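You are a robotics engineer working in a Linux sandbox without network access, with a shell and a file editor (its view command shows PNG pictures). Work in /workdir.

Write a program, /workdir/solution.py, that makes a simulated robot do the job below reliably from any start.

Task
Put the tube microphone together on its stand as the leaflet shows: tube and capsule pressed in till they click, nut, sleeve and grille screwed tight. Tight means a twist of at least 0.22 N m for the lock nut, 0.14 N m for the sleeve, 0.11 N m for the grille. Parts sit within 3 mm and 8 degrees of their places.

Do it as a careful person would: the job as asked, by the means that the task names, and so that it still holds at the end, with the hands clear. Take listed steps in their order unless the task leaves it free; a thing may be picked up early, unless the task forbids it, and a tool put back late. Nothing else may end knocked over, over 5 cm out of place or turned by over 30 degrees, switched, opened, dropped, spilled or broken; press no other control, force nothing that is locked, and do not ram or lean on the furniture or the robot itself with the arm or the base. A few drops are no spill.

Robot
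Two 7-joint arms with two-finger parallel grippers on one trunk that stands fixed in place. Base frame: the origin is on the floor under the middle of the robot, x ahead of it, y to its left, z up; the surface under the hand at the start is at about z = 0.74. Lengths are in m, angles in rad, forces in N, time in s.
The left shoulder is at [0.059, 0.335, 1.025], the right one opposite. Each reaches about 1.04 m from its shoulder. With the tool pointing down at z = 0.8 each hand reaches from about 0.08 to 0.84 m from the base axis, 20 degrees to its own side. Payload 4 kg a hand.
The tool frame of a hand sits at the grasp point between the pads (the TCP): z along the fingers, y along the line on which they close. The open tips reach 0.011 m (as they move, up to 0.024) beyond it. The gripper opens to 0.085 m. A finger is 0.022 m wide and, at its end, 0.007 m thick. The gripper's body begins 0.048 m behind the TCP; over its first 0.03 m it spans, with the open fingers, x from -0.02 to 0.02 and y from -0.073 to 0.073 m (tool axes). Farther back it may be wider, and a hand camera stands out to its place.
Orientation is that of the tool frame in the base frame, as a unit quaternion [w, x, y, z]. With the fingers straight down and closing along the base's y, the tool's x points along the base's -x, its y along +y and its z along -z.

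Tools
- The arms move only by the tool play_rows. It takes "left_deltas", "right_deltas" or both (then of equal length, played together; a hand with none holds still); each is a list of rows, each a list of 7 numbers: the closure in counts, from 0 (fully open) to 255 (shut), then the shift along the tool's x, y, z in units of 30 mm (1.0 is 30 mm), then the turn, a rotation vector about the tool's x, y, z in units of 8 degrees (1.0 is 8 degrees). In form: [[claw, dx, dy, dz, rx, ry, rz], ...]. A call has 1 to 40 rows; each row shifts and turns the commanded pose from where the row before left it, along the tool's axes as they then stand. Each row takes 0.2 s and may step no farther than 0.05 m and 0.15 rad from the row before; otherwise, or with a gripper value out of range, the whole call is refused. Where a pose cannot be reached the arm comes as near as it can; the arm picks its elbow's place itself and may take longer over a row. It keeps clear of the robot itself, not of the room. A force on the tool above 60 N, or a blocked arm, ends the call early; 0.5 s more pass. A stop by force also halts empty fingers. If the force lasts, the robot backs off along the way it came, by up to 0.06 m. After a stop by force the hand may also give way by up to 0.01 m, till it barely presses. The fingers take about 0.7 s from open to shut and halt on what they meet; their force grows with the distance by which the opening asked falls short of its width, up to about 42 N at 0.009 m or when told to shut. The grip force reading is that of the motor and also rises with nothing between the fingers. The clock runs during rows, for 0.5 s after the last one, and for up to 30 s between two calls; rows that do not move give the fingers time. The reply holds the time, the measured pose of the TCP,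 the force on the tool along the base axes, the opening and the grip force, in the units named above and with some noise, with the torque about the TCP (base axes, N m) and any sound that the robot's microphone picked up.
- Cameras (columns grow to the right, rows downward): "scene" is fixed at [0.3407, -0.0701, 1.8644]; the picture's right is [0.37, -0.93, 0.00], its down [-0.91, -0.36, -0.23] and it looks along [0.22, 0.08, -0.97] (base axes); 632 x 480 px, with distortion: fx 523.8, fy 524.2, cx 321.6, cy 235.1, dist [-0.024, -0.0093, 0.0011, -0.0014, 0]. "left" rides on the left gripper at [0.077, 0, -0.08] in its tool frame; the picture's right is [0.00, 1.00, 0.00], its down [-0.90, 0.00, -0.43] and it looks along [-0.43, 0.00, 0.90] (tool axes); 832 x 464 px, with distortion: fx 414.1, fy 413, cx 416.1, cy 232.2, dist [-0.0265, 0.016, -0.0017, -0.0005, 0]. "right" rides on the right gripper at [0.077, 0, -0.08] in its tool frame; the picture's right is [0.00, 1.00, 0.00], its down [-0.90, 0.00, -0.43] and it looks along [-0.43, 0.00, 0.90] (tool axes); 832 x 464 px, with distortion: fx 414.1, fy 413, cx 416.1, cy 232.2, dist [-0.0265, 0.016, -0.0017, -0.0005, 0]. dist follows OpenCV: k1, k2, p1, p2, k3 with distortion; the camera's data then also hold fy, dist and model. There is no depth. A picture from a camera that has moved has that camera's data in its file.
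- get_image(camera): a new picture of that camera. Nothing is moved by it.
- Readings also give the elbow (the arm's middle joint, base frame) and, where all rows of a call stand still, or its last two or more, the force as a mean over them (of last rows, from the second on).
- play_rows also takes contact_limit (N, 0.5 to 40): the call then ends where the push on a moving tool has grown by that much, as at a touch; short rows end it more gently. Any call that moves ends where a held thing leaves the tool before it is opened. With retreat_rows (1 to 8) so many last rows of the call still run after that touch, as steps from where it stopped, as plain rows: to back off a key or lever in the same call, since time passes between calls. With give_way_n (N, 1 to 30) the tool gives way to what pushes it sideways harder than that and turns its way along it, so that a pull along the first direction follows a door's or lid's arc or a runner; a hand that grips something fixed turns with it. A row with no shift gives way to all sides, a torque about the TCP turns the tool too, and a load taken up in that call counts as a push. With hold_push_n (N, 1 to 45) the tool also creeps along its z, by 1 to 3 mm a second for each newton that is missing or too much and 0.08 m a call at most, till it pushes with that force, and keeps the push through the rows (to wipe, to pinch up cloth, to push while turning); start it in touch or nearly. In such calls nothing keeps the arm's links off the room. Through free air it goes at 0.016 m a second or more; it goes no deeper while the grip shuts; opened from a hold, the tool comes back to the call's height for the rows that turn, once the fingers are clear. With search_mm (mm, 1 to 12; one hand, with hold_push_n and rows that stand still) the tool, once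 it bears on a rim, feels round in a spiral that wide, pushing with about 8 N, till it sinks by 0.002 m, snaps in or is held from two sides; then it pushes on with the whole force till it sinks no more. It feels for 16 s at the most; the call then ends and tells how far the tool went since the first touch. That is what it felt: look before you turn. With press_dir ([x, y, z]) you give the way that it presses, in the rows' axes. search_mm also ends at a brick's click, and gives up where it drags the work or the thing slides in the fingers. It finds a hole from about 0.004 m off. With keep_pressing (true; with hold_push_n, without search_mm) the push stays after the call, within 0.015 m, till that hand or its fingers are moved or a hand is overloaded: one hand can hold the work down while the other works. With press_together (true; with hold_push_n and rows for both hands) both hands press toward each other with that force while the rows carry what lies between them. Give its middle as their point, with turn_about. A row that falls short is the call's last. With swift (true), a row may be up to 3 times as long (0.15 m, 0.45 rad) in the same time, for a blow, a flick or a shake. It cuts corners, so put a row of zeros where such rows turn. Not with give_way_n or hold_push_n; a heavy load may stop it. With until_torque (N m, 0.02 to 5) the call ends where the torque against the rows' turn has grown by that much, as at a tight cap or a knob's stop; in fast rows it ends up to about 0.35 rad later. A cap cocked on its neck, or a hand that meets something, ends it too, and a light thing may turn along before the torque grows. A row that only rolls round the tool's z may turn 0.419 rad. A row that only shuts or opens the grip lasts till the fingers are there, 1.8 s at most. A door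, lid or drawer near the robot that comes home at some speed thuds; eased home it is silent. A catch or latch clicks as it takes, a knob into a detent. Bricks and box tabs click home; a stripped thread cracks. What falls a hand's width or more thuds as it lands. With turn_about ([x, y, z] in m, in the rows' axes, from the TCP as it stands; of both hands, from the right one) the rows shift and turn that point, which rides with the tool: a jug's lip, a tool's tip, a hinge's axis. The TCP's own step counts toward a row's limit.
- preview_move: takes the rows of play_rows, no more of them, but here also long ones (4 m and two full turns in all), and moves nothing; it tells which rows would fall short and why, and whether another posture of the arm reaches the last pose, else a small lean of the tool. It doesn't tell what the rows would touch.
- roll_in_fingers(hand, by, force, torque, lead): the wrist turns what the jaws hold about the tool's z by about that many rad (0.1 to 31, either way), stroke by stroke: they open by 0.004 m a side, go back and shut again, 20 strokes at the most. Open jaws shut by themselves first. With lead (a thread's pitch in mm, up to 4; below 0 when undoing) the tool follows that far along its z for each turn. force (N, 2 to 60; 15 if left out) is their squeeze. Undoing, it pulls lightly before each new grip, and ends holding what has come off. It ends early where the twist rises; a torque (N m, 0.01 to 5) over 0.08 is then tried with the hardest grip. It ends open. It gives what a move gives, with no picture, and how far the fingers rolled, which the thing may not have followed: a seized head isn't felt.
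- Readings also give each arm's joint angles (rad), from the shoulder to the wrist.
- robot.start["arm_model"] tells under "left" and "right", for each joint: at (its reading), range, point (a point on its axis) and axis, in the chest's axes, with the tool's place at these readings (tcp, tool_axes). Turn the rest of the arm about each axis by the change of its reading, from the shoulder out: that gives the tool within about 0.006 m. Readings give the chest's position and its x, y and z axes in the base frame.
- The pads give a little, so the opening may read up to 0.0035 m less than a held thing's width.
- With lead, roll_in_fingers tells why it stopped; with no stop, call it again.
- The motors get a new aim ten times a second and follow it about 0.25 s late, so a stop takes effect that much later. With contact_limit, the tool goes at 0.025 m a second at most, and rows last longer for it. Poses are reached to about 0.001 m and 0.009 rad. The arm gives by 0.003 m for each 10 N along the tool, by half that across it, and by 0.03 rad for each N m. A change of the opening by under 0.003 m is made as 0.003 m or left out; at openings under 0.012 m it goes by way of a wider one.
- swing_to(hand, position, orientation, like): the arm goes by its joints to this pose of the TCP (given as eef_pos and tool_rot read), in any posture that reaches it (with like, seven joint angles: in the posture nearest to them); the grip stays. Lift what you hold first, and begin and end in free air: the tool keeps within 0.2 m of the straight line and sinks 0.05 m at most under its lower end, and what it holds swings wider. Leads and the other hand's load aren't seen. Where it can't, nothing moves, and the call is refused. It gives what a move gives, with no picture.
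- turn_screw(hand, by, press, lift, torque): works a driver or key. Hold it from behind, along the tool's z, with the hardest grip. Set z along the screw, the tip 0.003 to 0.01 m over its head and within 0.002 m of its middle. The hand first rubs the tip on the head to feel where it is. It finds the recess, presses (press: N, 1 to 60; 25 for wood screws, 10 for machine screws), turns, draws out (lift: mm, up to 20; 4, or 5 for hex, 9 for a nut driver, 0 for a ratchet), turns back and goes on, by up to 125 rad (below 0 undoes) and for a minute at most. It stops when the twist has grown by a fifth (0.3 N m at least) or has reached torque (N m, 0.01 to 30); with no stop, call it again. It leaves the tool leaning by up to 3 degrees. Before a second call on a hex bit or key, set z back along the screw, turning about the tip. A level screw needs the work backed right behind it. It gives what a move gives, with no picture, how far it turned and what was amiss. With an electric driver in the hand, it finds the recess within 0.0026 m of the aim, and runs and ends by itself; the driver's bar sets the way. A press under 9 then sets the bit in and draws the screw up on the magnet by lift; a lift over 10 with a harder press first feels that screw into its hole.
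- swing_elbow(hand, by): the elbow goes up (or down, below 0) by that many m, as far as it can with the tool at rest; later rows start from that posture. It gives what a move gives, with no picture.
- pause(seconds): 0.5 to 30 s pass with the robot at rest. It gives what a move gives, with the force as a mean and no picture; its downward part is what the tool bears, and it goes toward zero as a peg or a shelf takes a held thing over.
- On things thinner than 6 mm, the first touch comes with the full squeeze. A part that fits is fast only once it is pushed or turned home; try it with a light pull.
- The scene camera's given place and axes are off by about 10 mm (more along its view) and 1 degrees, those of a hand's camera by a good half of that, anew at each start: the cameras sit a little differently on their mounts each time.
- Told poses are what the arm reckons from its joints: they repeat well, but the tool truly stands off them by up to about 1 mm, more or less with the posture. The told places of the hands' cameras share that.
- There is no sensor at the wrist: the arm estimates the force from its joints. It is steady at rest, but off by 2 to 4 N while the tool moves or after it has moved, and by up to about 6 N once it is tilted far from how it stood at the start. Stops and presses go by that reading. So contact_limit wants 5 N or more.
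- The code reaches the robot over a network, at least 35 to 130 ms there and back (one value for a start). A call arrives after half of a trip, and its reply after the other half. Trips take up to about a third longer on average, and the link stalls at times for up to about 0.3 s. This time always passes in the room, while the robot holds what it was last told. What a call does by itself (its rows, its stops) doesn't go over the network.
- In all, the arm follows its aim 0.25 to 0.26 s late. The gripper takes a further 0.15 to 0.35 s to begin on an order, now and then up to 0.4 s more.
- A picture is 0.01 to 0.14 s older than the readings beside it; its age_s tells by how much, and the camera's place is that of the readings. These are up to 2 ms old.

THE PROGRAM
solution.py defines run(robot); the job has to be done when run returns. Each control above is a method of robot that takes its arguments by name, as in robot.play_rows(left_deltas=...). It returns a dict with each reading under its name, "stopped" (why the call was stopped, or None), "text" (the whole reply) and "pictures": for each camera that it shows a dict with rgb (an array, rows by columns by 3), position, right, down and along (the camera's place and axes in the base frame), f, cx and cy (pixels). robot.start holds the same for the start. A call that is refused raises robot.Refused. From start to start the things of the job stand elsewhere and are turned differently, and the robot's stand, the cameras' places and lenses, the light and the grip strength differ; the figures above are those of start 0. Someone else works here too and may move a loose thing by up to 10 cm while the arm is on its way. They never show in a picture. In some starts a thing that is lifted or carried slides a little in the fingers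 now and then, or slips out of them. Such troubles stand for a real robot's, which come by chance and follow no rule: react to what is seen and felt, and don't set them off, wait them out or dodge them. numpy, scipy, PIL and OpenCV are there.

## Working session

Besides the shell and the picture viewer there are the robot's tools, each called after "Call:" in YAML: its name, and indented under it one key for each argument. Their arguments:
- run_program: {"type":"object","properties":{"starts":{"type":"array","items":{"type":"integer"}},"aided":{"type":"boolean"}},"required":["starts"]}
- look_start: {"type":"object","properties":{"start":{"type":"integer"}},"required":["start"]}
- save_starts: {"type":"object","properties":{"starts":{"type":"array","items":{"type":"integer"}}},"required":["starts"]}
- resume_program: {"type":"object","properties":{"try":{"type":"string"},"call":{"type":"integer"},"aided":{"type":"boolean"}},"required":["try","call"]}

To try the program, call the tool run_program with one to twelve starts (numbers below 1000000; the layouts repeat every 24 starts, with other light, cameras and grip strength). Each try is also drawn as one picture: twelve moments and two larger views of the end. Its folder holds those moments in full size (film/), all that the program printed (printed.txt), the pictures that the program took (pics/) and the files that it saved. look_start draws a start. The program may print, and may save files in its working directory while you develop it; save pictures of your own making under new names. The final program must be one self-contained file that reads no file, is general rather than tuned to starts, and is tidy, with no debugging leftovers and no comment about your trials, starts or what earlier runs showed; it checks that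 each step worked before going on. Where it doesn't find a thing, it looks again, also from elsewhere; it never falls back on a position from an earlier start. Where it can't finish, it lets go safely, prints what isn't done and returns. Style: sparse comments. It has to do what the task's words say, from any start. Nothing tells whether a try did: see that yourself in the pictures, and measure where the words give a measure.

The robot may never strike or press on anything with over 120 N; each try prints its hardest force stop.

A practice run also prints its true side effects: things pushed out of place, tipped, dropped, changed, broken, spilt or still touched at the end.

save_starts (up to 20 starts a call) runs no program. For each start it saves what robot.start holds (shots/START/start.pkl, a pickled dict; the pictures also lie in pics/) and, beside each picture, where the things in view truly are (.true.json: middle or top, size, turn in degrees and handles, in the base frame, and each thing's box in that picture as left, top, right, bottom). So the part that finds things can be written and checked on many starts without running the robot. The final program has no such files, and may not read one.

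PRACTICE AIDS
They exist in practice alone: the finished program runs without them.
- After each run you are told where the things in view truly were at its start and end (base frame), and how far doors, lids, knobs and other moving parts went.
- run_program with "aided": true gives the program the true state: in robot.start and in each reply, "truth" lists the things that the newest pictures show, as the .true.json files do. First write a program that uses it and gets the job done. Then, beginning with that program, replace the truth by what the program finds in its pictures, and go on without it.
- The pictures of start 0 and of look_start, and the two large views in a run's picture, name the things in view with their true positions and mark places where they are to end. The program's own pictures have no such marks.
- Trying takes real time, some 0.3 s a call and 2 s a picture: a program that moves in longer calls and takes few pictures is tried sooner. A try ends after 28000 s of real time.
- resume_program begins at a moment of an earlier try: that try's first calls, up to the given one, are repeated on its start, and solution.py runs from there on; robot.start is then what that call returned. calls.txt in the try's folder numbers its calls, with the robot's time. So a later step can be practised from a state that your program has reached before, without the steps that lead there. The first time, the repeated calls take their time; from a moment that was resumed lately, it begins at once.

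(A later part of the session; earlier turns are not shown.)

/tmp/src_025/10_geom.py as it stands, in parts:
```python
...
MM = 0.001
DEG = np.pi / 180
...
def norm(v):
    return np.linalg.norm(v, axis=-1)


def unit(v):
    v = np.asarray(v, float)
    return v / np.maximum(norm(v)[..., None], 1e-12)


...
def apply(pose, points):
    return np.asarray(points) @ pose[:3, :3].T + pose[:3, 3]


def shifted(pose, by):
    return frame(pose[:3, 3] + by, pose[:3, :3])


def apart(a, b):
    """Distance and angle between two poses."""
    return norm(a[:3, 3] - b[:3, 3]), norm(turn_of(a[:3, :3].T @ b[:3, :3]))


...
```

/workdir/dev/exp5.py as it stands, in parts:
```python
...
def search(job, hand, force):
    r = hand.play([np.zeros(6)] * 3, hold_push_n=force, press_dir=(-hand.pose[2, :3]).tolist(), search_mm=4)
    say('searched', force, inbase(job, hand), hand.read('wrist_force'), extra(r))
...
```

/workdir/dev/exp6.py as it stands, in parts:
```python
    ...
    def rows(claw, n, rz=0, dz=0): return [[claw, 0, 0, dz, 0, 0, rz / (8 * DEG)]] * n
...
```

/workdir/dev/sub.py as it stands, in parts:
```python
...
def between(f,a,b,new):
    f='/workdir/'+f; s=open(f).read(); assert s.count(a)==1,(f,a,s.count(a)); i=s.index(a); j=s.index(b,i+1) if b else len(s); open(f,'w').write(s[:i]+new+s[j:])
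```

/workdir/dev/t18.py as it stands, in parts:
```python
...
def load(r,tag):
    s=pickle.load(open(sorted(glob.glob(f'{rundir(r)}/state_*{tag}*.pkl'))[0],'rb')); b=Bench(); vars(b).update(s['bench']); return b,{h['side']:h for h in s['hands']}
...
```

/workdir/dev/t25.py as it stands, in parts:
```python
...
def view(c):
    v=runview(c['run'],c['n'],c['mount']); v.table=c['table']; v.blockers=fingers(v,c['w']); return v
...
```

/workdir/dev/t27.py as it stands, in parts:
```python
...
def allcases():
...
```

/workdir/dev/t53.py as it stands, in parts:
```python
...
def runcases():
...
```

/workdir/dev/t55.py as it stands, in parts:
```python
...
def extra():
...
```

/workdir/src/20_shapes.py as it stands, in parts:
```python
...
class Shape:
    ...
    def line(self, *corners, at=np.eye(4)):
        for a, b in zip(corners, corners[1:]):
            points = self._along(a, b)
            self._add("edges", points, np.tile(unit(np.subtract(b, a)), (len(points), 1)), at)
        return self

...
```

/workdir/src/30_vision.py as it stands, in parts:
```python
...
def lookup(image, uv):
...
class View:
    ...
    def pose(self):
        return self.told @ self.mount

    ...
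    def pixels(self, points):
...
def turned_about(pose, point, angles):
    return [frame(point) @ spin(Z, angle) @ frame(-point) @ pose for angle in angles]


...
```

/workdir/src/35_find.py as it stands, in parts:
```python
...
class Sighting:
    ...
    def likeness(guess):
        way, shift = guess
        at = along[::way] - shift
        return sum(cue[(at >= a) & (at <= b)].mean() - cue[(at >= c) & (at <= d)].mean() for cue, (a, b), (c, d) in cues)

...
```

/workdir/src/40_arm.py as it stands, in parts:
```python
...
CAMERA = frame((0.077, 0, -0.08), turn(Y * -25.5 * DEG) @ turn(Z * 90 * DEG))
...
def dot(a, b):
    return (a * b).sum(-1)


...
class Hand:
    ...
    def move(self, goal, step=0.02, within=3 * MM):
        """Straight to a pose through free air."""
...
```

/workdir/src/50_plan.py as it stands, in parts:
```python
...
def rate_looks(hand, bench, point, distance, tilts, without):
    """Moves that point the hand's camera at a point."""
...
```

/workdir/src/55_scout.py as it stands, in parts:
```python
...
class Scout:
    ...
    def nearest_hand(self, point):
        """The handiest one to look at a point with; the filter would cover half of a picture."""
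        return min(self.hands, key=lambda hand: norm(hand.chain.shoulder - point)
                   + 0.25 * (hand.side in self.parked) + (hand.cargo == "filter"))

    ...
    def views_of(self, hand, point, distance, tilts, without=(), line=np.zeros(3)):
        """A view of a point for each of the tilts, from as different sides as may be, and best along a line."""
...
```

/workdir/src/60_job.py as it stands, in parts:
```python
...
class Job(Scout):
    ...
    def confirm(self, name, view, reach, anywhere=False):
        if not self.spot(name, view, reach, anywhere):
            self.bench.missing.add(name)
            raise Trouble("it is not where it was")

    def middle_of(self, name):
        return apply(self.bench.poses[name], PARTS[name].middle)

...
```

View /workdir/pics/a.png

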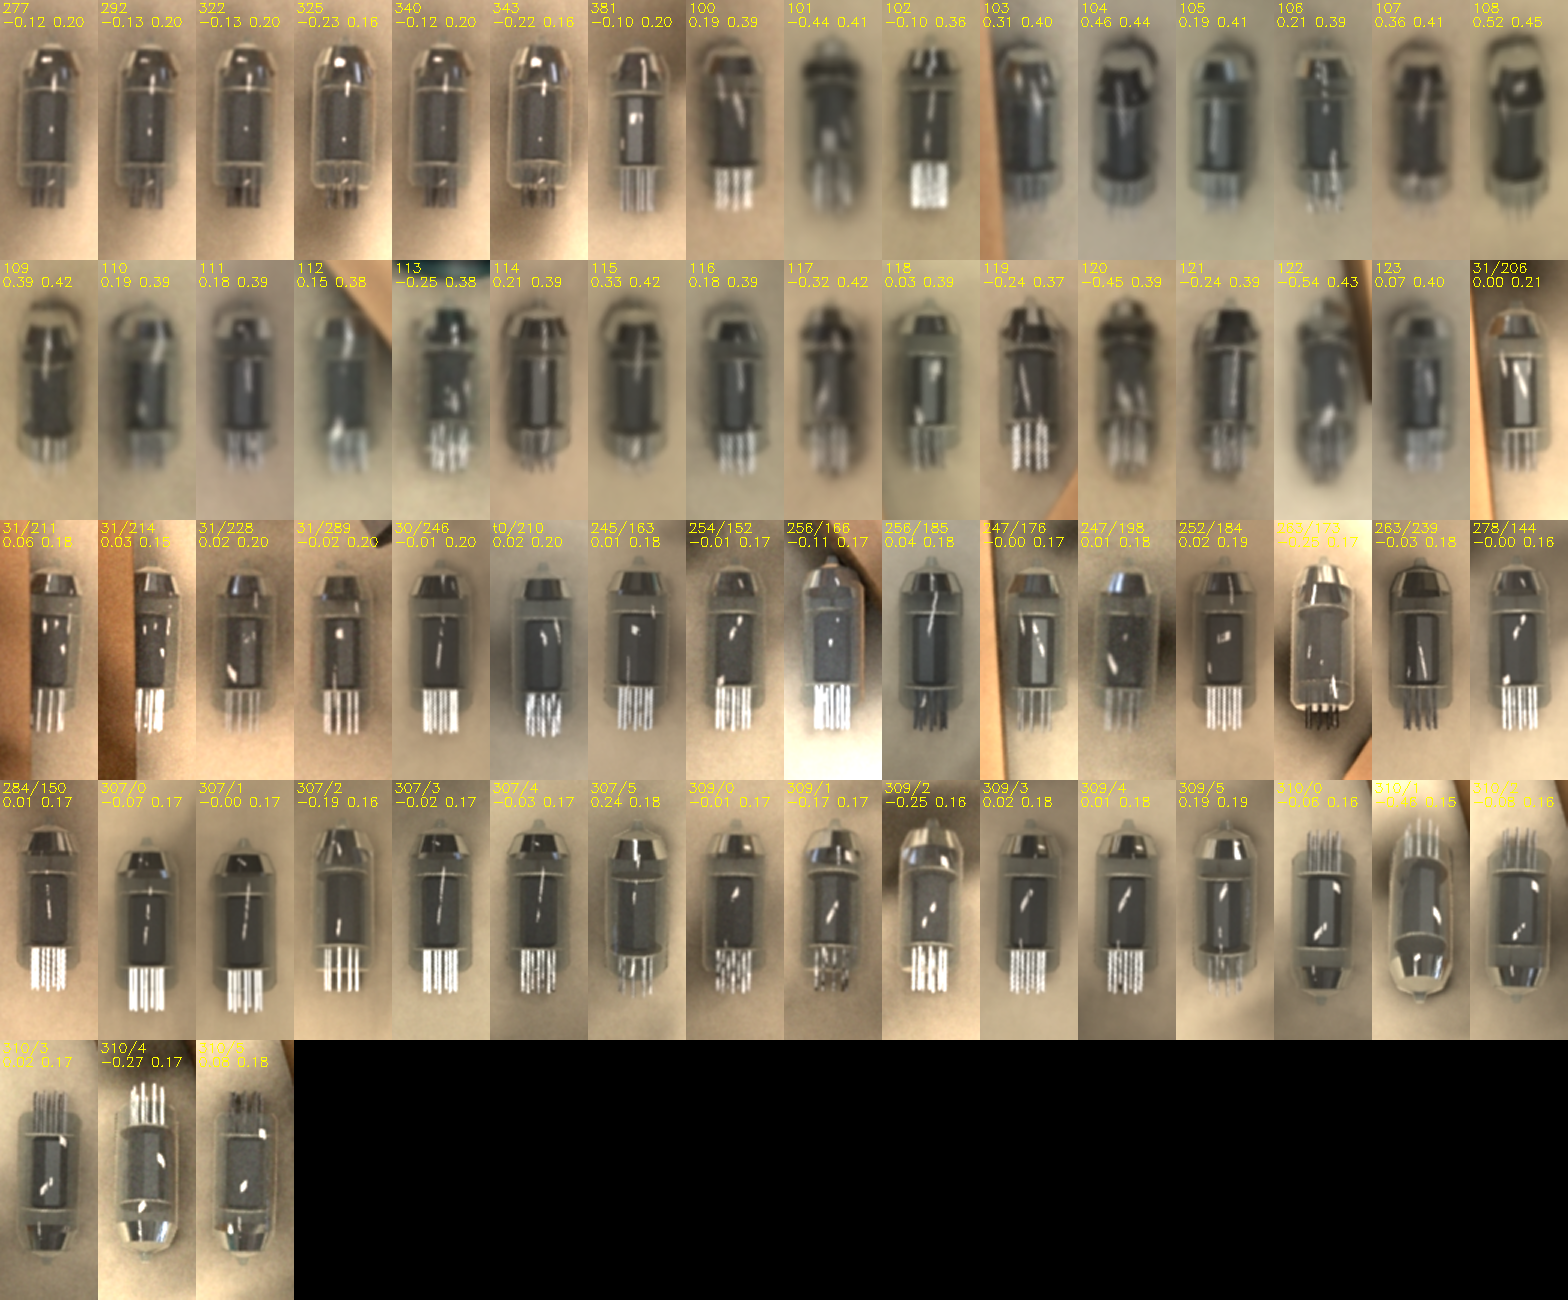

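```bash
cd /workdir/dev; cat > t56.py <<'E'
import pickle,numpy as np,cv2,itertools
np.set_printoptions(suppress=True,linewidth=200,precision=2)
S=pickle.load(open('strips.pkl','rb'))
along=np.arange(-36,89.1,.5); across=np.arange(-16,16.1,.5)
def feats(r):
    colours=np.log(r+4); grey=colours.mean(2); core=abs(across)<=5
    s=cv2.GaussianBlur(grey,(0,0),sigmaX=0.5,sigmaY=3); s2=abs(np.roll(s,2,1)+np.roll(s,-2,1)-2*s)
    lines=sum(abs(np.gradient(np.gradient(grey,axis=k),axis=k)) for k in (0,1))
    c=cv2.GaussianBlur(grey,(0,0),sigmaX=2,sigmaY=0.5); cross=abs(np.gradient(c,axis=0))
    return dict(blue=6*np.median((colours[...,2]-colours[...,0])[:,core],1),light=np.percentile(grey[:,core],30,axis=1),
      pins=np.log(np.median(s2[:,core],1)+0.004),glass=np.log(lines[:,abs(abs(across)-8.8)<1.8].mean(1)+1e-4),
      cross=np.log(np.median(cross[:,abs(across)<=8],1)+0.004), side=np.log(abs(np.gradient(s,axis=1))[:,abs(abs(across)-8.5)<2].mean(1)+0.003))
OLD=[('blue',(1,9),(-9,-1),1),('blue',(43,51),(54,62),1),('light',(8,13.5),(15.5,21),1),('light',(52.5,56),(46,51),1),('light',(39.5,44),(33,38),1),('light',(1,13),(46,51),1),('pins',(1,9),(-9,-2),.4),('glass',(46,52),(1,7),.7)]
NEW=[('pins',(9,13),(39.5,43),0),('pins',(1,12),(40,52),0),('pins',(2,13),(17,36),0),('cross',(44,46),(7,10),0),('cross',(44,53),(2,12),0),('side',(45,51),(1,7),0),('cross',(13.5,15.5),(17,24),0),('cross',(37.5,39.5),(29,36),0),('glass',(10,50),(-8,6),0),('glass',(40,52),(57,64),0)]
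CU=OLD+NEW; SH=np.arange(-11,11.1,.5)
def table(F):
    T=np.zeros((2,len(SH),len(CU)))
    for i,way in enumerate((1,-1)):
        for j,sh in enumerate(SH):
            at=(along if way>0 else 53-along)-sh
            T[i,j]=[F[k][(at>=a)&(at<=b)].mean()-F[k][(at>=c)&(at<=d)].mean() for k,(a,b),(c,d),_ in CU]
    return T
D=[(n,d,dist,table(feats(r[::-1] if n.startswith('310') else r))) for n,d,dist,r in S]
T=np.array([x[3] for x in D]); N=[x[0] for x in D]; close=np.array([x[2]<0.3 for x in D])
def margins(w,T=T): s=(T@w).max(2); return s[:,0]-s[:,1]
if __name__=='__main__':
    w=np.array([c[3] for c in CU]); m=margins(w); print('old',[(N[k],round(m[k],2)) for k in np.argsort(m)[:8]])
    j=(T[:,0]@w).argmax(1); print('shift',SH[j])
    good=T[np.arange(len(T)),0,j]; bad=T[np.arange(len(T)),1,len(SH)-1-j]
    for k,c in enumerate(CU):
        d=(good-bad)[close,k]; print(c[:3],f'mean {d.mean():.2f} sd {d.std():.2f} min {d.min():.2f} neg {(d<0).sum()} fail case {(good-bad)[N.index("263/173"),k]:.2f} | value {good[close,k].mean():.2f} {good[close,k].std():.2f}')
E
python3 t56.py
```

```text
old [('263/173', np.float64(-1.51)), ('310/5', np.float64(0.51)), ('103', np.float64(0.54)), ('343', np.float64(0.79)), ('101', np.float64(0.81)), ('31/206', np.float64(1.09)), ('325', np.float64(1.23)), ('120', np.float64(1.43))]
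shift [-0.5  0.   1.   0.5  0.5  1.5 -0.5 -0.5 -1.   0.5 -2.  -6.  -2.5 -2.  -4.  -6.  -4.  -1.5 -1.5 -1.5  0.  -1.5 -3.5 -2.5 -1.5 -0.5 -1.  -2.5  0.5 -8.5 -1.5 -1.  -0.5 -0.5 -1.5 -1.5 -1.  -2.   0.
  0.   0.   0.   0.   0.   0.  -1.   0.   0.   0.  -7.  -7.5 -1.  -1.  -0.5 -2.5 -1.   0.  -2.  -1.  -1.  -1.5 -0.5 -4.5 -1.5  0.  -3.   0. ]
('blue', (1, 9), (-9, -1)) mean 0.16 sd 0.41 min -0.71 neg 15 fail case -0.71 | value 0.93 0.38
('blue', (43, 51), (54, 62)) mean -0.20 sd 0.41 min -1.01 neg 28 fail case 0.62 | value 0.80 0.23
('light', (8, 13.5), (15.5, 21)) mean 0.33 sd 0.31 min -0.15 neg 7 fail case -0.08 | value 0.53 0.33
('light', (52.5, 56), (46, 51)) mean 0.33 sd 0.37 min -0.31 neg 11 fail case -0.31 | value 0.48 0.19
('light', (39.5, 44), (33, 38)) mean -0.28 sd 0.31 min -0.86 neg 32 fail case 0.07 | value 0.23 0.11
('light', (1, 13), (46, 51)) mean 1.11 sd 0.79 min -0.85 neg 3 fail case -0.85 | value 0.61 0.39
('pins', (1, 9), (-9, -2)) mean 1.27 sd 0.90 min -0.11 neg 3 fail case 1.69 | value 3.02 0.59
('glass', (46, 52), (1, 7)) mean 2.55 sd 1.06 min 0.07 neg 0 fail case 1.92 | value 1.28 0.53
('pins', (9, 13), (39.5, 43)) mean 3.90 sd 1.90 min -0.11 neg 2 fail case 3.77 | value 2.00 0.92
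('pins', (1, 12), (40, 52)) mean 2.36 sd 1.44 min -0.27 neg 3 fail case 2.07 | value 1.21 0.71
('pins', (2, 13), (17, 36)) mean 1.28 sd 0.75 min -0.15 neg 3 fail case 1.22 | value 1.32 0.84
('cross', (44, 46), (7, 10)) mean 0.75 sd 1.24 min -3.00 neg 10 fail case -3.00 | value 0.53 0.68
('cross', (44, 53), (2, 12)) mean 0.57 sd 0.50 min -1.04 neg 4 fail case -1.04 | value 0.49 0.36
('side', (45, 51), (1, 7)) mean 1.12 sd 0.96 min -0.53 neg 5 fail case 1.15 | value 0.66 0.46
('cross', (13.5, 15.5), (17, 24)) mean 0.19 sd 0.45 min -0.70 neg 16 fail case -0.25 | value 2.00 0.70
('cross', (37.5, 39.5), (29, 36)) mean -0.19 sd 0.45 min -1.23 neg 27 fail case 0.25 | value 1.81 0.60
('glass', (10, 50), (-8, 6)) mean 0.80 sd 0.56 min -0.81 neg 2 fail case 0.02 | value 1.18 0.45
('glass', (40, 52), (57, 64)) mean 0.74 sd 0.49 min -0.32 neg 4 fail case 1.95 | value 1.57 0.48
```

```bash
cd /workdir/dev; cat > t57.py <<'E'
from t56 import *
w0=np.array([c[3] for c in CU]); j0=(T[:,0]@w0).argmax(1)
def rep(tag,w):
    m=margins(w)/np.linalg.norm(w); j=(T[:,0]@w).argmax(1); ds=(SH[j]-SH[j0])
    print(tag,'close',[(N[k],float(round(m[k],2))) for k in np.argsort(m+9*~close)[:4]],'far',[(N[k],float(round(m[k],2))) for k in np.argsort(m+9*close)[:3]],'shift diff',np.sort(abs(ds[close]))[-5:],'med',np.median(m[close]).round(2))
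rep('old',w0)
def mk(**k):
    w=w0.copy()
    for a,b in k.items(): w[int(a[1:])]=b
    return w
rep('a',mk(c8=.5)); rep('b',mk(c8=.7,c5=.5)); rep('c',mk(c8=.7,c5=.5,c0=.5,c1=.5,c17=.5)); rep('d',mk(c8=1,c5=0,c0=0,c1=0,c17=.7,c6=.7,c7=1)); rep('e',mk(c8=.7,c5=.5,c0=0,c1=0,c17=.5,c14=.3,c15=.3,c6=.7))
rep('f',mk(c8=.7,c5=1,c0=0,c1=0,c3=0,c17=.7,c6=.7,c16=.5))
rep('g',mk(c8=.7,c5=1,c0=.5,c1=.5,c3=1,c17=.7,c6=.7))
E
python3 t57.py
```

```text
old close [('263/173', -0.59), ('310/5', 0.2), ('343', 0.31), ('31/206', 0.42)] far [('103', 0.21), ('101', 0.32), ('120', 0.55)] shift diff [0. 0. 0. 0. 0.] med 1.0
a close [('263/173', -0.38), ('310/5', 0.06), ('343', 0.08), ('325', 0.18)] far [('103', 0.24), ('117', 0.55), ('107', 0.67)] shift diff [0.5 0.5 0.5 1.  1. ] med 1.51
b close [('263/173', -0.19), ('343', -0.01), ('310/5', 0.03), ('325', 0.03)] far [('103', -0.02), ('117', 0.43), ('112', 0.64)] shift diff [1. 1. 1. 1. 2.] med 1.58
c close [('343', 0.1), ('263/173', 0.13), ('325', 0.16), ('310/5', 0.16)] far [('103', 0.13), ('104', 0.54), ('107', 0.58)] shift diff [1.  1.  1.  1.5 2. ] med 1.73
d close [('343', 0.08), ('325', 0.12), ('310/5', 0.19), ('340', 0.59)] far [('103', 0.02), ('102', 0.05), ('117', 0.23)] shift diff [1.5 1.5 2.5 2.5 4. ] med 1.66
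e close [('310/5', 0.22), ('263/173', 0.28), ('343', 0.35), ('325', 0.42)] far [('103', 0.27), ('117', 0.57), ('107', 0.58)] shift diff [0.5 0.5 1.  1.  1. ] med 2.07
f close [('263/173', -0.16), ('343', 0.09), ('310/5', 0.12), ('325', 0.2)] far [('103', 0.31), ('107', 0.47), ('104', 0.58)] shift diff [2.  2.  2.5 2.5 4. ] med 1.85
g close [('263/173', 0.15), ('310/5', 0.19), ('343', 0.2), ('325', 0.28)] far [('103', 0.25), ('104', 0.56), ('107', 0.62)] shift diff [1. 1. 1. 1. 2.] med 1.87
```

```bash
cd /workdir/dev; cat >> t57.py <<'E'
print()
for mica in (.6,1,1.5):
    rep(f'mica{mica}',mk(c8=.7,c5=.5,c0=0,c1=0,c17=.5,c14=mica,c15=mica,c6=.7,c7=1))
    rep(f'  lean',mk(c8=.7,c5=0,c0=0,c1=0,c2=0,c3=0,c4=0,c17=.5,c14=mica,c15=mica,c6=.7,c7=1))
    rep(f'  lean2',mk(c8=.7,c5=0,c0=0,c1=0,c2=1,c3=0,c4=1,c17=.7,c14=mica,c15=mica,c6=1,c7=1))
w=mk(c8=.7,c5=.5,c0=0,c1=0,c17=.5,c14=.3,c15=.3,c6=.7); R=np.arange(len(T))
for it in range(3000):
    s=T@w; jg=s[:,0].argmax(1); jb=s[:,1].argmax(1); d=T[R,0,jg]-T[R,1,jb]; act=(d@w<3)
    w=np.maximum(w+0.01*((d*(act*(0.3+close))[:,None]).sum(0)*0.3-0.5*w-0.15),0)
print([(c[:3],float(round(x,2))) for c,x in zip(CU,w) if x>0]); rep('fit',w)
E
python3 t57.py | tail -11
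```

```text
mica0.6 close [('263/173', -0.2), ('310/5', 0.29), ('343', 0.45), ('325', 0.56)] far [('103', 0.53), ('117', 0.59), ('122', 0.62)] shift diff [1.  1.  1.5 1.5 1.5] med 2.42
  lean close [('263/173', -0.29), ('310/5', 0.28), ('343', 0.41), ('325', 0.43)] far [('117', -0.06), ('102', 0.21), ('103', 0.32)] shift diff [1.  1.  1.5 3.  3.5] med 2.76
  lean2 close [('263/173', -0.28), ('310/5', 0.29), ('343', 0.31), ('325', 0.38)] far [('102', 0.16), ('117', 0.2), ('107', 0.35)] shift diff [1.  1.  1.  1.5 3. ] med 2.49
mica1 close [('263/173', -0.66), ('310/5', 0.29), ('343', 0.43), ('325', 0.5)] far [('122', 0.31), ('120', 0.48), ('117', 0.55)] shift diff [1.5 1.5 1.5 2.5 3. ] med 2.45
  lean close [('263/173', -0.7), ('310/5', 0.27), ('343', 0.39), ('325', 0.4)] far [('117', -0.06), ('102', 0.31), ('101', 0.39)] shift diff [1.5 1.5 1.5 3.  3.5] med 2.81
  lean2 close [('263/173', -0.74), ('310/5', 0.29), ('343', 0.31), ('325', 0.37)] far [('122', 0.15), ('102', 0.15), ('117', 0.15)] shift diff [1.  1.5 1.5 1.5 3. ] med 2.41
mica1.5 close [('263/173', -0.58), ('310/5', 0.28), ('343', 0.39), ('325', 0.44)] far [('122', 0.16), ('120', 0.31), ('101', 0.41)] shift diff [1.5 1.5 1.5 3.  3. ] med 2.15
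  lean close [('263/173', -0.91), ('310/5', 0.25), ('325', 0.31), ('343', 0.33)] far [('117', -0.07), ('122', 0.09), ('101', 0.15)] shift diff [1.5 1.5 1.5 3.  3. ] med 2.25
  lean2 close [('263/173', -0.72), ('343', 0.28), ('310/5', 0.28), ('325', 0.31)] far [('122', -0.09), ('117', 0.02), ('102', 0.11)] shift diff [1.5 1.5 1.5 2.5 3. ] med 2.07
[(('blue', (1, 9), (-9, -1)), 0.0), (('blue', (43, 51), (54, 62)), 0.0), (('light', (8, 13.5), (15.5, 21)), 0.22), (('light', (52.5, 56), (46, 51)), 0.98), (('light', (1, 13), (46, 51)), 0.02), (('pins', (1, 9), (-9, -2)), 0.01), (('glass', (46, 52), (1, 7)), 0.72), (('pins', (9, 13), (39.5, 43)), 0.47), (('pins', (1, 12), (40, 52)), 0.7), (('pins', (2, 13), (17, 36)), 0.27), (('cross', (44, 46), (7, 10)), 0.74), (('cross', (44, 53), (2, 12)), 0.39), (('side', (45, 51), (1, 7)), 0.49), (('cross', (13.5, 15.5), (17, 24)), 1.34), (('cross', (37.5, 39.5), (29, 36)), 0.41), (('glass', (40, 52), (57, 64)), 0.94)]
fit close [('263/173', 0.16), ('310/5', 1.08), ('343', 1.13), ('325', 1.21)] far [('112', 0.64), ('113', 0.97), ('122', 1.0)] shift diff [2.  2.5 2.5 3.  3.5] med 2.6
```

```bash
cd /workdir/dev; cat >> t57.py <<'E'
print()
rep('h',mk(c8=.7,c5=.5,c0=0,c1=0,c17=.5,c6=.7)); rep('i',mk(c8=.7,c5=.5,c0=0,c1=0,c17=.7,c6=.7,c7=1,c2=1.5,c4=1.5))
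rep('j',mk(c8=.5,c9=.5,c5=.3,c0=0,c1=0,c17=.8,c6=.5,c7=.8,c14=.5,c15=.3))
rep('k',mk(c8=.7,c5=.5,c0=0,c1=0,c17=.7,c14=.4,c15=.3,c6=.7,c7=.8,c4=0))
E
python3 t57.py | tail -4
```

```text
h close [('343', 0.17), ('325', 0.21), ('310/5', 0.23), ('263/173', 0.51)] far [('103', 0.18), ('107', 0.45), ('117', 0.48)] shift diff [1.  1.  1.5 2.  2. ] med 1.81
i close [('310/5', 0.19), ('343', 0.23), ('263/173', 0.29), ('325', 0.32)] far [('103', 0.4), ('107', 0.4), ('117', 0.44)] shift diff [1. 1. 1. 2. 2.] med 1.57
j close [('263/173', 0.26), ('310/5', 0.38), ('343', 0.44), ('325', 0.52)] far [('107', 0.32), ('103', 0.41), ('112', 0.44)] shift diff [1.  1.  1.  1.  1.5] med 2.44
k close [('263/173', 0.24), ('310/5', 0.28), ('343', 0.52), ('325', 0.56)] far [('103', 0.44), ('122', 0.71), ('117', 0.75)] shift diff [0.5 1.  1.  1.5 1.5] med 2.41
```

```bash
cd /workdir/dev; python3 - <<'E'
from sub import *
between('src/35_find.py','def tube_way_round(pose, view):','    def likeness(guess):','''def tube_profiles(pose, view, along):
    """Along a lying tube: how light and how streaky its core is, and what lines run beside and across the core."""
    axis, across = pose[:3, 2], np.arange(-12, 12.1, 0.5)
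    side = unit(np.cross(axis, view.pose[:3, 3] - pose[:3, 3]))
    points = pose[:3, 3] + (along[:, None, None] * axis + across[:, None] * side) * MM
    grey, core = np.log(lookup(view.rgb, view.pixels(points)) + 4).mean(2), abs(across) <= 5
    streaks = cv2.GaussianBlur(grey, (0, 0), sigmaX=0.5, sigmaY=3)
    streaks = abs(np.roll(streaks, 2, 1) + np.roll(streaks, -2, 1) - 2 * streaks)
    lines = sum(abs(np.gradient(np.gradient(grey, axis=k), axis=k)) for k in (0, 1))
    bars = abs(np.gradient(cv2.GaussianBlur(grey, (0, 0), sigmaX=2, sigmaY=0.5), axis=0))
    return (np.percentile(grey[:, core], 30, axis=1), np.log(np.median(streaks[:, core], 1) + 0.004),
            np.log(lines[:, abs(abs(across) - 8.8) < 1.8].mean(1) + 1e-4),
            np.log(np.median(bars[:, abs(across) <= 8], 1) + 0.004))


def tube_way_round(pose, views):
    """The lying tube's pose, shifted and turned end for end so that pins, plate and dome are where the views have them."""
    middle, along = apply(pose, Z * 26 * MM), np.arange(-24, 76.1, 0.5)
    views = [view for view in views if abs(dot(unit(view.pose[:3, 3] - middle), pose[:3, 2])) < 0.5]
    if not views:
        return pose
    light, pins, glass, bars = np.mean([tube_profiles(pose, view, along) for view in views], 0)
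    # Each cue is greater over the first stretch of the tube than over the second (mm from the ends of the pins).
    cues = ((light, (8, 13.5), (15.5, 21)), (light, (52.5, 56), (46, 51)), (0.5 * light, (1, 13), (46, 51)),
            (0.7 * pins, (1, 9), (-9, -2)), (0.7 * pins, (9, 13), (39.5, 43)),
            (0.8 * glass, (46, 52), (1, 7)), (0.7 * glass, (40, 52), (57, 64)),
            (0.4 * bars, (13.5, 15.5), (17, 24)), (0.3 * bars, (37.5, 39.5), (29, 36)))

''')
between('src/60_job.py','        """Looks at the tube from straight above','        return middle if norm(','''        """Looks squarely at the side of the tube, where its two ends can be told apart."""
        middle, poses = self.middle_of("tube"), self.bench.poses
        views = self.views_of(self.nearest_hand(middle), middle, 0.17, (0, 15), ("tube",), across=poses["tube"][:3, 2])
        if views:
            self.confirm("tube", views[-1], 8 * MM, anywhere=True)
            poses["tube"] = tube_way_round(poses["tube"], views)
''')
between('src/55_scout.py','    def views_of(self, hand','            move = min(moves','''    def views_of(self, hand, point, distance, tilts, without=(), along=0, across=0):
        """A view of a point for each of the tilts, from as different sides as may be, and best along or across a line."""
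        moves, views = rate_looks(hand, self.bench, point, distance, (0, 15, 30, 45), without), []
        for tilt in tilts if moves else ():
            def cost(move):
                sight = (move.tool @ CAMERA)[:3, 2]
                alike = [2 * dot(sight, view.pose[:3, 2]) - 1.5 * apart(move.tool, view.tool)[1] for view in views]
                awry = abs(np.arccos(-sight[2] * 0.9999) - tilt * DEG) - abs(dot(sight, along)) + 1.5 * abs(dot(sight, across))
                return move.cost + 4 * awry + max(alike, default=0)
''')
E
cat > t58.py <<'E'
from t55 import *
for n,v,p in allcases()+runcases()+extra():
    if n.startswith('310'): p=turned_about(p,apply(p,Z*.0266),[np.pi])[0]
    out=[]
    for flip in (0,1):
        for dz,dy,a in ((0,0,0),(4,1,3),(-4,-1,-3)):
            m=apply(p,Z*.026); q=turned_about(p,m,[flip*np.pi+a*DEG])[0]; q=shifted(q,p[:3,2]*dz*MM+np.cross(Z,p[:3,2])*dy*MM)
            r=tube_way_round(q,[v]); out.append(dot(r[:3,3]-p[:3,3],p[:3,2])/MM if dot(r[:3,2],p[:3,2])>0 else 99)
    if max(np.abs(out))>10 or np.ptp(out)>3: print(n,np.round(out,1))
E
python3 t58.py; cd ..; python3 dev/build.py dev/full.py
```

```text
108 [ 0.  4. -4. 99. 99. 99.]
122 [ 0.  4. -4. 99. 99. 99.]
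```

Call:
run_program:
  starts: [266,241,243,244,248,249]

```text
start 266: the program ran to its end; ended at 1125 s after 377 calls; force stops 0; side effects: none; picture: runs/031_start266/film.png
truly, at the start (base frame, m): stand base middle [0.514, 0.235, 0.768], turned 13.0 degrees; rubber ring middle [0.667, 0.164, 0.745], turned 130.0 degrees; shock mount middle [0.706, 0.321, 0.751], turned 91.0 degrees; microphone body middle [0.634, 0.458, 0.763], turned -159.0 degrees; pop filter middle [0.698, -0.111, 0.851], turned -97.0 degrees; lock nut middle [0.725, 0.087, 0.749], turned -62.0 degrees; vacuum tube middle [0.531, -0.041, 0.75], turned -17.0 degrees; sleeve middle [0.658, -0.006, 0.763], turned 0.0 degrees; capsule middle [0.464, -0.045, 0.752], turned 45.0 degrees; grille middle [0.493, -0.237, 0.763], turned 123.0 degrees; parts holder middle [0.628, -0.103, 0.752], turned -97.0 degrees
truly, at the end (base frame, m): stand base middle [0.494, 0.327, 0.768], turned 12.0 degrees; shock mount middle [0.493, 0.33, 0.787], turned 12.0 degrees; microphone body middle [0.497, 0.315, 0.803], turned 152.0 degrees; pop filter middle [0.508, 0.255, 0.865], turned 12.0 degrees; lock nut middle [0.484, 0.378, 0.797], turned -88.0 degrees; sleeve middle [0.497, 0.315, 0.861], turned -107.0 degrees; grille middle [0.497, 0.315, 0.925], turned -120.0 degrees
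The microphone is assembled.
calls 375 real 1050s

start 241: the program ran to its end; ended at 1087 s after 366 calls; force stops 0; side effects: none; picture: runs/031_start241/film.png
truly, at the start (base frame, m): stand base middle [0.695, 0.138, 0.768], turned 81.0 degrees; rubber ring middle [0.55, 0.178, 0.745], turned 110.0 degrees; shock mount middle [0.786, 0.406, 0.751], turned -6.0 degrees; microphone body middle [0.472, 0.329, 0.763], turned -135.0 degrees; pop filter middle [0.752, -0.197, 0.851], turned -94.0 degrees; lock nut middle [0.641, 0.37, 0.749], turned 136.0 degrees; vacuum tube middle [0.673, -0.065, 0.75], turned 106.0 degrees; sleeve middle [0.523, -0.025, 0.763], turned -100.0 degrees; capsule middle [0.691, -0.128, 0.752], turned -175.0 degrees; grille middle [0.516, -0.161, 0.763], turned 160.0 degrees; parts holder middle [0.683, -0.192, 0.752], turned -94.0 degrees
truly, at the end (base frame, m): stand base middle [0.695, 0.138, 0.768], turned 81.0 degrees; shock mount middle [0.693, 0.138, 0.787], turned 81.0 degrees; microphone body middle [0.709, 0.136, 0.803], turned 80.0 degrees; pop filter middle [0.769, 0.127, 0.865], turned -99.0 degrees; lock nut middle [0.644, 0.146, 0.797], turned 46.0 degrees; sleeve middle [0.709, 0.136, 0.861], turned 69.0 degrees; grille middle [0.709, 0.136, 0.925], turned 155.0 degrees
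capsule: the right hand did not get to its place: stopped in row 2 (right hand): the force on the tool changed by as much as was asked; the commanded pose now lies on the row's line, as far along as the tool got; trying again
The microphone is assembled.
calls 366 real 1048s

start 243: the program ran to its end; ended at 1010 s after 359 calls; force stops 0; side effects: none; picture: runs/031_start243/film.png
truly, at the start (base frame, m): stand base middle [0.686, 0.17, 0.768], turned -75.0 degrees; rubber ring middle [0.523, 0.139, 0.745], turned -86.0 degrees; shock mount middle [0.719, 0.38, 0.751], turned 72.0 degrees; microphone body middle [0.55, 0.329, 0.763], turned 99.0 degrees; pop filter middle [0.774, -0.084, 0.851], turned -80.0 degrees; lock nut middle [0.51, 0.204, 0.749], turned -56.0 degrees; vacuum tube middle [0.629, 0.018, 0.75], turned 45.0 degrees; sleeve middle [0.429, 0.057, 0.763], turned -37.0 degrees; capsule middle [0.528, 0.095, 0.752], turned -177.0 degrees; grille middle [0.645, -0.249, 0.763], turned -39.0 degrees
truly, at the end (base frame, m): stand base middle [0.686, 0.17, 0.768], turned -75.0 degrees; shock mount middle [0.689, 0.171, 0.787], turned -75.0 degrees; microphone body middle [0.675, 0.167, 0.803], turned -38.0 degrees; pop filter middle [0.614, 0.151, 0.865], turned -75.0 degrees; lock nut middle [0.736, 0.184, 0.797], turned 87.0 degrees; sleeve middle [0.675, 0.167, 0.861], turned -159.0 degrees; grille middle [0.675, 0.167, 0.925], turned 154.0 degrees
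capsule: the left arm was stopped: stopped (left hand): the held thing left the tool; the commanded pose is now the measured one; trying again
The microphone is assembled.
calls 356 real 964s

start 244: the program ran to its end; ended at 1180 s after 417 calls; force stops 0; side effects: none; picture: runs/031_start244/film.png
truly, at the start (base frame, m): stand base middle [0.541, 0.026, 0.768], turned -176.0 degrees; rubber ring middle [0.618, 0.513, 0.745], turned 1.0 degrees; shock mount middle [0.589, 0.364, 0.751], turned 70.0 degrees; microphone body middle [0.796, 0.426, 0.763], turned -152.0 degrees; pop filter middle [0.717, -0.184, 0.851], turned -87.0 degrees; lock nut middle [0.598, 0.26, 0.749], turned -26.0 degrees; vacuum tube middle [0.605, -0.119, 0.75], turned -154.0 degrees; sleeve middle [0.735, 0.145, 0.763], turned -65.0 degrees; capsule middle [0.599, -0.266, 0.752], turned 52.0 degrees; grille middle [0.722, -0.056, 0.763], turned -40.0 degrees
truly, at the end (base frame, m): stand base middle [0.541, 0.025, 0.768], turned -176.0 degrees; shock mount middle [0.542, 0.022, 0.787], turned -176.0 degrees; microphone body middle [0.542, 0.038, 0.803], turned -154.0 degrees; pop filter middle [0.536, 0.099, 0.865], turned -176.0 degrees; lock nut middle [0.545, -0.026, 0.797], turned -111.0 degrees; sleeve middle [0.542, 0.038, 0.861], turned 49.0 degrees; grille middle [0.542, 0.038, 0.925], turned -108.0 degrees
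ring: the fingers did not shut on it; trying again
body: it could not be lifted: stopped in row 7 (left hand): the held thing left the tool; the commanded pose is now the measured one; trying again
grille: it could not be lifted: stopped in row 7 (right hand): the held thing left the tool; the commanded pose is now the measured one; trying again
The microphone is assembled.
calls 413 real 1096s

start 248: the program crashed; ended at 659 s after 220 calls; force stops 0; side effects: none; picture: runs/031_start248/film.png
truly, at the start (base frame, m): stand base middle [0.525, 0.227, 0.768], turned 90.0 degrees; rubber ring middle [0.738, 0.437, 0.745], turned -31.0 degrees; shock mount middle [0.704, 0.307, 0.751], turned 12.0 degrees; microphone body middle [0.683, 0.171, 0.763], turned 122.0 degrees; pop filter middle [0.79, -0.153, 0.851], turned -86.0 degrees; lock nut middle [0.679, 0.467, 0.749], turned -72.0 degrees; vacuum tube middle [0.503, -0.086, 0.75], turned -117.0 degrees; sleeve middle [0.625, 0.056, 0.763], turned 79.0 degrees; capsule middle [0.527, 0.039, 0.752], turned -178.0 degrees; grille middle [0.68, -0.051, 0.763], turned -42.0 degrees
truly, at the end (base frame, m): stand base middle [0.526, 0.227, 0.768], turned 90.0 degrees; shock mount middle [0.523, 0.227, 0.787], turned 90.0 degrees; microphone body middle [0.54, 0.227, 0.803], turned 100.0 degrees; pop filter middle [0.79, -0.153, 0.851], turned -86.0 degrees; lock nut middle [0.474, 0.227, 0.797], turned 132.0 degrees; sleeve middle [0.54, 0.227, 0.861], turned -121.0 degrees; capsule middle [0.527, 0.039, 0.752], turned -178.0 degrees; grille middle [0.68, -0.051, 0.763], turned -42.0 degrees; microphone leaflet middle [0.911, 0.148, 0.873], turned -95.0 degrees
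eturn r
                                                                                                      ~~~~~^^^^^^^^^
TypeError: type numpy.bool doesn't define __round__ method

Traceback (most recent call last):
  File "solution.py", line 2304, in run
    try: _run(SPY)
         ~~~~^^^^^
  File "solution.py", line 2152, in run
    job.assemble()
    ~~~~~~~~~~~~^^
  File "solution.py", line 2207, in <lambda>
    old = getattr(cls, name); setattr(cls, name, lambda self, *a, **k: f(old, self, *a, **k))
                                                                       ~^^^^^^^^^^^^^^^^^^^^
  File "solution.py", line 2262, in _
    try: return old(self)
                ~~~^^^^^^
  File "solution.py", line 1763, in assemble
    if self.work_on(name):
       ~~~~~~~~~~~~^^^^^^
  File "solution.py", line 2207, in <lambda>
    old = getattr(cls, name); setattr(cls, name, lambda self, *a, **k: f(old, self, *a, **k))
                                                                       ~^^^^^^^^^^^^^^^^^^^^
  File "solution.py", line 2267, in _
    checkpoint(self, name); note('==', name, f'real {_time.time() - T0:.0f}s'); return old(self, name)
                                                                                       ~~~^^^^^^^^^^^^
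  File "solution.py", line 1790, in work_on
    self.screw(name)
    ~~~~~~~~~~^^^^^^
  File "solution.py", line 2094, in screw
    tight = self.tighten(plan, start, thread)
  File "solution.py", line 2107, in tighten
    stalled = self.stroke(plan, start, 0.5 if before else 1.35, SLOW, push, max(thread.twist + 0.04, 0.17))[1]
              ~~~~~~~~~~~^^^^^^^^^^^^^^^^^^^^^^^^^^^^^^^^^^^^^^^^^^^^^^^^^^^^^^^^^^^^^^^^^^^^^^^^^^^^^^^^^^
  File "solution.py", line 2207, in <lambda>
    old = getattr(cls, name); setattr(cls, name, lambda self, *a, **k: f(old, self, *a, **k))
                                                                       ~^^^^^^^^^^^^^^^^^^^^
  File "solution.py", line 2250, in _
    r = old(self, plan, *a); note('stroke', plan.grasp.key, np.round(a[1:], 2), '->', round(r[0], 2), round(r[1], 2)); return r
                                                                                                      ~~~~~^^^^^^^^^
TypeError: type numpy.bool doesn't define __round__ method

start 249: the program ran to its end; ended at 957 s after 318 calls; force stops 0; side effects: none; picture: runs/031_start249/film.png
truly, at the start (base frame, m): stand base middle [0.53, 0.069, 0.768], turned -93.0 degrees; rubber ring middle [0.521, 0.306, 0.745], turned 41.0 degrees; shock mount middle [0.707, 0.312, 0.751], turned -88.0 degrees; microphone body middle [0.39, 0.305, 0.763], turned -170.0 degrees; pop filter middle [0.823, -0.186, 0.851], turned -93.0 degrees; lock nut middle [0.515, 0.245, 0.749], turned 96.0 degrees; vacuum tube middle [0.678, -0.076, 0.75], turned -69.0 degrees; sleeve middle [0.699, 0.088, 0.763], turned -159.0 degrees; capsule middle [0.589, -0.274, 0.752], turned 149.0 degrees; grille middle [0.523, -0.124, 0.763], turned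 101.0 degrees
truly, at the end (base frame, m): stand base middle [0.53, 0.069, 0.768], turned -93.0 degrees; shock mount middle [0.533, 0.069, 0.787], turned -94.0 degrees; microphone body middle [0.518, 0.07, 0.803], turned 72.0 degrees; pop filter middle [0.457, 0.074, 0.865], turned -94.0 degrees; lock nut middle [0.582, 0.066, 0.797], turned 119.0 degrees; sleeve middle [0.518, 0.07, 0.861], turned 51.0 degrees; grille middle [0.518, 0.07, 0.925], turned -87.0 degrees
ring: it has left the fingers; trying again
The microphone is assembled.
calls 316 real 939s
```

```bash
cd /workdir; sed -i "s/round(r\[0\], 2), round(r\[1\], 2)); return r/round(r[0], 2), int(r[1])); return r/" dev/wrap.py; grep -B4 "RECOVER the fingers did not" runs/031_start244/log.txt | cut -c1-200; grep -B7 "RECOVER it has left" runs/031_start249/log.txt | cut -c1-200;  grep -B12 "RECOVER the right hand" runs/031_start241/log.txt | cut -c1-200; python3 - <<'E'
import json,glob
f=sorted(glob.glob('/workdir/shots/1/**/*scene*.true.json',recursive=True))[0]; d=json.load(open(f))
T=d if isinstance(d,list) else d.get('things')
print([t for t in T if 'filter' in t['name']])
E
```

```text
#41 play_rows 4 rows claw 99 sum [-0.   -0.    1.33  0.   -0.    0.  ] contact_limit=8 t=164.9 pos=[0.618, 0.5155, 0.7676] F=[-0.1, -0.2, 0.9] T=[0.12, 0.04, 0.04] w=0.0525 g=0.1
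#42 play_rows 1 rows claw 99 sum [0. 0. 0. 0. 0. 0.] contact_limit=10 t=165.7 pos=[0.6182, 0.5158, 0.7685] F=[-0.1, -0.2, 1.0] T=[0.12, 0.02, 0.05] w=0.0525 g=0.1
#43 play_rows 1 rows claw 183 sum [0. 0. 0. 0. 0. 0.] t=167.1 pos=[0.6187, 0.5161, 0.769] F=[0.0, 0.5, 4.5] T=[0.06, 0.1, 0.03] w=0.0195 g=22.2
#44 play_rows 1 rows claw 99 sum [0. 0. 0. 0. 0. 0.] t=168.4 pos=[0.6187, 0.5162, 0.768] F=[0.2, 0.9, 0.6] T=[-0.03, 0.06, 0.08] w=0.0527 g=0.1
  RECOVER the fingers did not shut on it
#48 play_rows 1 rows claw 183 sum [0.01 0.01 0.   0.   0.   0.  ] contact_limit=10 t=169.9 pos=[0.5135, 0.0699, 0.8148] F=[1.7, -0.6, 0.4] T=[0.24, 0.23, 0.07] w=0.0255 g=4.2
#49 get_image left
  held ring slid [-1.2 -0.1  1.3] turned [ 0.  -2.4 -0. ] sup [0.3  0.22]
  base moved [-0.1  0.   0.1] -0.0 sup [0.4  0.38]  
#50 play_rows 1 rows claw 183 sum [ 0.05 -0.01  0.25 -0.    0.3   0.  ] contact_limit=10 t=171.2 pos=[0.5138, 0.0696, 0.8072] F=[1.7, 0.7, 2.1] T=[0.05, 0.28, 0.12] w=0.0251 g=2.3
#51 play_rows 12 rows claw 183 sum [ 0.08 -0.    0.56  0.    0.    0.  ] contact_limit=6 t=173.0 pos=[0.5137, 0.069, 0.797] F=[0.2, 1.2, 1.7] T=[-0.03, -0.07, 0.09] w=0.0338 g=0.0 | ['stopped in row 8
  lowered ring 0.9
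  RECOVER it has left the fingers
  held capsule slid [-0.1 -0.1  0.1] turned [0. 0. 0.] sup [0.26 0.19]
  base moved [ 0.3  0.4 -0.3] -0.0 sup [0.35 0.43 0.42] [-0.4  0.6 78. ] 
#260 play_rows 3 rows claw 219 sum [-0.94  0.01  0.01  0.   -0.   -0.  ] contact_limit=10 t=791.8 pos=[0.7032, 0.1219, 0.9357] F=[-0.4, -0.3, -0.4] T=[0.08, -0.27, 0.47] w=0.0231 g=42.6
#261 get_image right
  held capsule slid [ 0.3  0.  -0.4] turned [-0. -0.  0.] sup [0.22 0.11]
  base moved [ 0.1  0.2 -0.1] -0.0 sup [0.36 0.09 0.41] [-0.4  0.7 78. ] 
#262 play_rows 1 rows claw 219 sum [-0.32 -0.    0.02  0.    0.01 -0.  ] contact_limit=10 t=793.3 pos=[0.7032, 0.1218, 0.9264] F=[-0.1, -0.8, 0.6] T=[-0.11, -0.07, 0.56] w=0.0231 g=42.0
#263 play_rows 11 rows claw 219 sum [-0.5 -0.  -0.   0.   0.   0. ] contact_limit=6 t=796.2 pos=[0.7035, 0.1222, 0.9188] F=[-0.7, -1.6, 1.0] T=[-0.14, -0.04, 0.58] w=0.0231 g=42.7 | ["stopped in row 1
  lowered capsule 1.2
#264 play_rows 20 rows claw 219 sum [-0.64 -0.   -0.    0.    0.    0.  ] contact_limit=25 t=800.8 pos=[0.7038, 0.1228, 0.9171] F=[-4.8, -5.0, 17.7] T=[0.3, -0.02, 0.39] w=0.0235 g=43.0 | ['heard: sna
#265 play_rows 1 rows claw 141 sum [0. 0. 0. 0. 0. 0.] t=802.9 pos=[0.7034, 0.1222, 0.9171] F=[-0.9, -0.3, -1.7] T=[0.15, -0.18, 0.4] w=0.0381 g=0.1
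#266 play_rows 3 rows claw 141 sum [ 0.   -0.   -1.69 -0.   -0.02  0.01] contact_limit=10 t=804.8 pos=[0.6937, 0.1032, 0.9082] F=[0.2, -0.9, -2.4] T=[0.46, -0.31, 0.47] w=0.0385 g=1.2 | ["stopped in r
  RECOVER the right hand did not get to its place: stopped in row 2 (right hand): the force on the tool changed by as much as was asked; the commanded pose now lies on the row's line, as far along as 
[{'name': 'pop filter', 'centre': [0.752, -0.196, 0.851], 'size': [0.097, 0.013, 0.214], 'yaw': -94.0, 'tilt': 0, 'foot_top_z': [0.744, 0.958], 'box': [477, 216, 535, 258]}]
```

```bash
cd /workdir; grep -E "^#(266|267|268|269) " runs/031_start241/log.txt | cut -c1-700; grep -E "^#(300|301|302) " runs/029_start252/log.txt | cut -c1-500; head -5 runs/031_start241/calls.txt; python3 - <<'E'
import re,glob,numpy as np
# moves followed by a large correction
for d in sorted(glob.glob('/workdir/runs/0(29|31)*')+glob.glob('/workdir/runs/029*')+glob.glob('/workdir/runs/031*')+glob.glob('/workdir/runs/027*')):
    L=[l for l in open(d+'/log.txt') if l.startswith('#') or '==' in l]; part=''
    for a,b in zip(L,L[1:]):
        if '==' in a: part=a.split()[1]
        ma=re.search(r'sum \[([^]]*)\] contact_limit=10',a); mb=re.search(r' 1 rows.*sum \[([^]]*)\] contact_limit=10',b)
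        if ma and mb:
            v=np.array(mb[1].split(),float)
            if np.linalg.norm(v[:3])>0.15: print(d[-7:],part,a.split()[0],np.array(ma[1].split(),float)[:3],'then',v)
E
```

```text
#266 play_rows 3 rows claw 141 sum [ 0.   -0.   -1.69 -0.   -0.02  0.01] contact_limit=10 t=804.8 pos=[0.6937, 0.1032, 0.9082] F=[0.2, -0.9, -2.4] T=[0.46, -0.31, 0.47] w=0.0385 g=1.2 | ["stopped in row 2 (right hand): the force on the tool changed by as much as was asked; the commanded pose now lies on the row's line, as far along as the tool got"] ['stopped in row 2 (right hand)']
#267 play_rows 1 rows claw 140 sum [0. 0. 0. 0. 0. 0.] t=805.6 pos=[0.6937, 0.1032, 0.9082] F=[0.2, -1.0, -2.4] T=[0.48, -0.31, 0.47] w=0.0385 g=1.0
#268 play_rows 3 rows claw 140 sum [ 0.    0.   -1.67  0.   -0.01 -0.  ] contact_limit=15 t=808.3 pos=[0.6736, 0.0568, 0.9075] F=[0.1, 0.3, -1.1] T=[0.28, 0.03, 0.54] w=0.0381 g=0.0
#269 pause seconds=0.5 t=809.4
#300 play_rows 1 rows claw 141 sum [0. 0. 0. 0. 0. 0.] t=887.0 pos=[0.6656, 0.1154, 0.9288] F=[-1.9, -1.0, 0.2] T=[0.02, -0.13, -0.09] w=0.0384 g=0.0
#301 play_rows 3 rows claw 141 sum [ 0.    0.02 -1.69  0.    0.    0.  ] contact_limit=10 t=889.7 pos=[0.6212, 0.1187, 0.9352] F=[0.5, -0.4, -0.8] T=[-0.08, 0.03, -0.12] w=0.0384 g=0.1
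#302 play_rows 1 rows claw 141 sum [ 0.54 -0.03 -0.28  0.04  0.16  0.06] contact_limit=10 t=891.1 pos=[0.622, 0.1197, 0.9533] F=[-1.0, -0.1, -0.4] T=[0.0, -0.11, -0.31] w=0.0384 g=0.1
1 3.5 s swing_to
2 19.3 s swing_to
3 19.4 s get_image
4 22.4 s swing_to
5 22.5 s get_image
tart245 tube #183 [ 0.01  0.   -1.67] then [ 0.56  0.03 -0.17  0.06  0.08 -0.07]
tart245 capsule #286 [ 0.01 -0.01 -1.69] then [ 0.54  0.02 -0.07 -0.01  0.19 -0.04]
tart245 filter #398 [-0.01 -0.   -1.67] then [ 0.46  0.02 -0.03 -0.01  0.07 -0.03]
tart247 tube #219 [ 0.01  0.01 -1.68] then [ 0.56 -0.03 -0.1  -0.07  0.09  0.03]
tart247 capsule #298 [ 0.01 -0.01 -1.68] then [ 0.55  0.06 -0.17  0.04  0.15 -0.11]
tart252 tube #205 [-0.04  0.01 -1.66] then [ 0.51 -0.06 -0.13 -0.02  0.17  0.05]
tart252 capsule #301 [ 0.    0.02 -1.69] then [ 0.54 -0.03 -0.28  0.04  0.16  0.06]
tart263 tube #202 [1.33 0.05 0.18] then [ 0.23  0.03  0.16 -0.03  0.1   0.06]
tart263 tube #215 [ 1.38 -0.   -0.  ] then [ 0.19  0.06  0.01 -0.16  0.05  0.04]
tart263 tube #228 [ 1.37 -0.05  0.05] then [ 0.22  0.02  0.03  0.01  0.06 -0.01]
tart278 tube #167 [-0.   -0.02 -1.69] then [ 0.56  0.04 -0.13  0.06  0.15 -0.04]
tart278 capsule #253 [-0.01 -0.   -1.65] then [ 0.53  0.01 -0.11  0.05  0.17 -0.06]
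tart278 filter #336 [-0.    0.   -1.67] then [ 0.41 -0.   -0.09  0.    0.08 -0.03]
tart241 filter #362 [ 0.   -0.   -1.67] then [-0.4  -0.02 -0.27  0.01  0.01 -0.01]
tart243 tube #180 [ 0.01 -0.01 -1.68] then [ 0.58  0.04 -0.08  0.05  0.14 -0.04]
tart243 capsule #275 [ 0.   -0.01 -1.67] then [ 0.52  0.03 -0.11  0.04  0.12 -0.11]
tart243 filter #350 [-0.    0.   -1.66] then [ 0.43 -0.02 -0.05  0.01  0.1  -0.01]
tart244 capsule #299 [ 0.01  0.01 -1.68] then [ 0.52 -0.01 -0.11  0.03  0.08  0.1 ]
tart249 capsule #244 [ 0.01 -0.02 -1.68] then [ 0.53  0.01 -0.15  0.02  0.14 -0.09]
```

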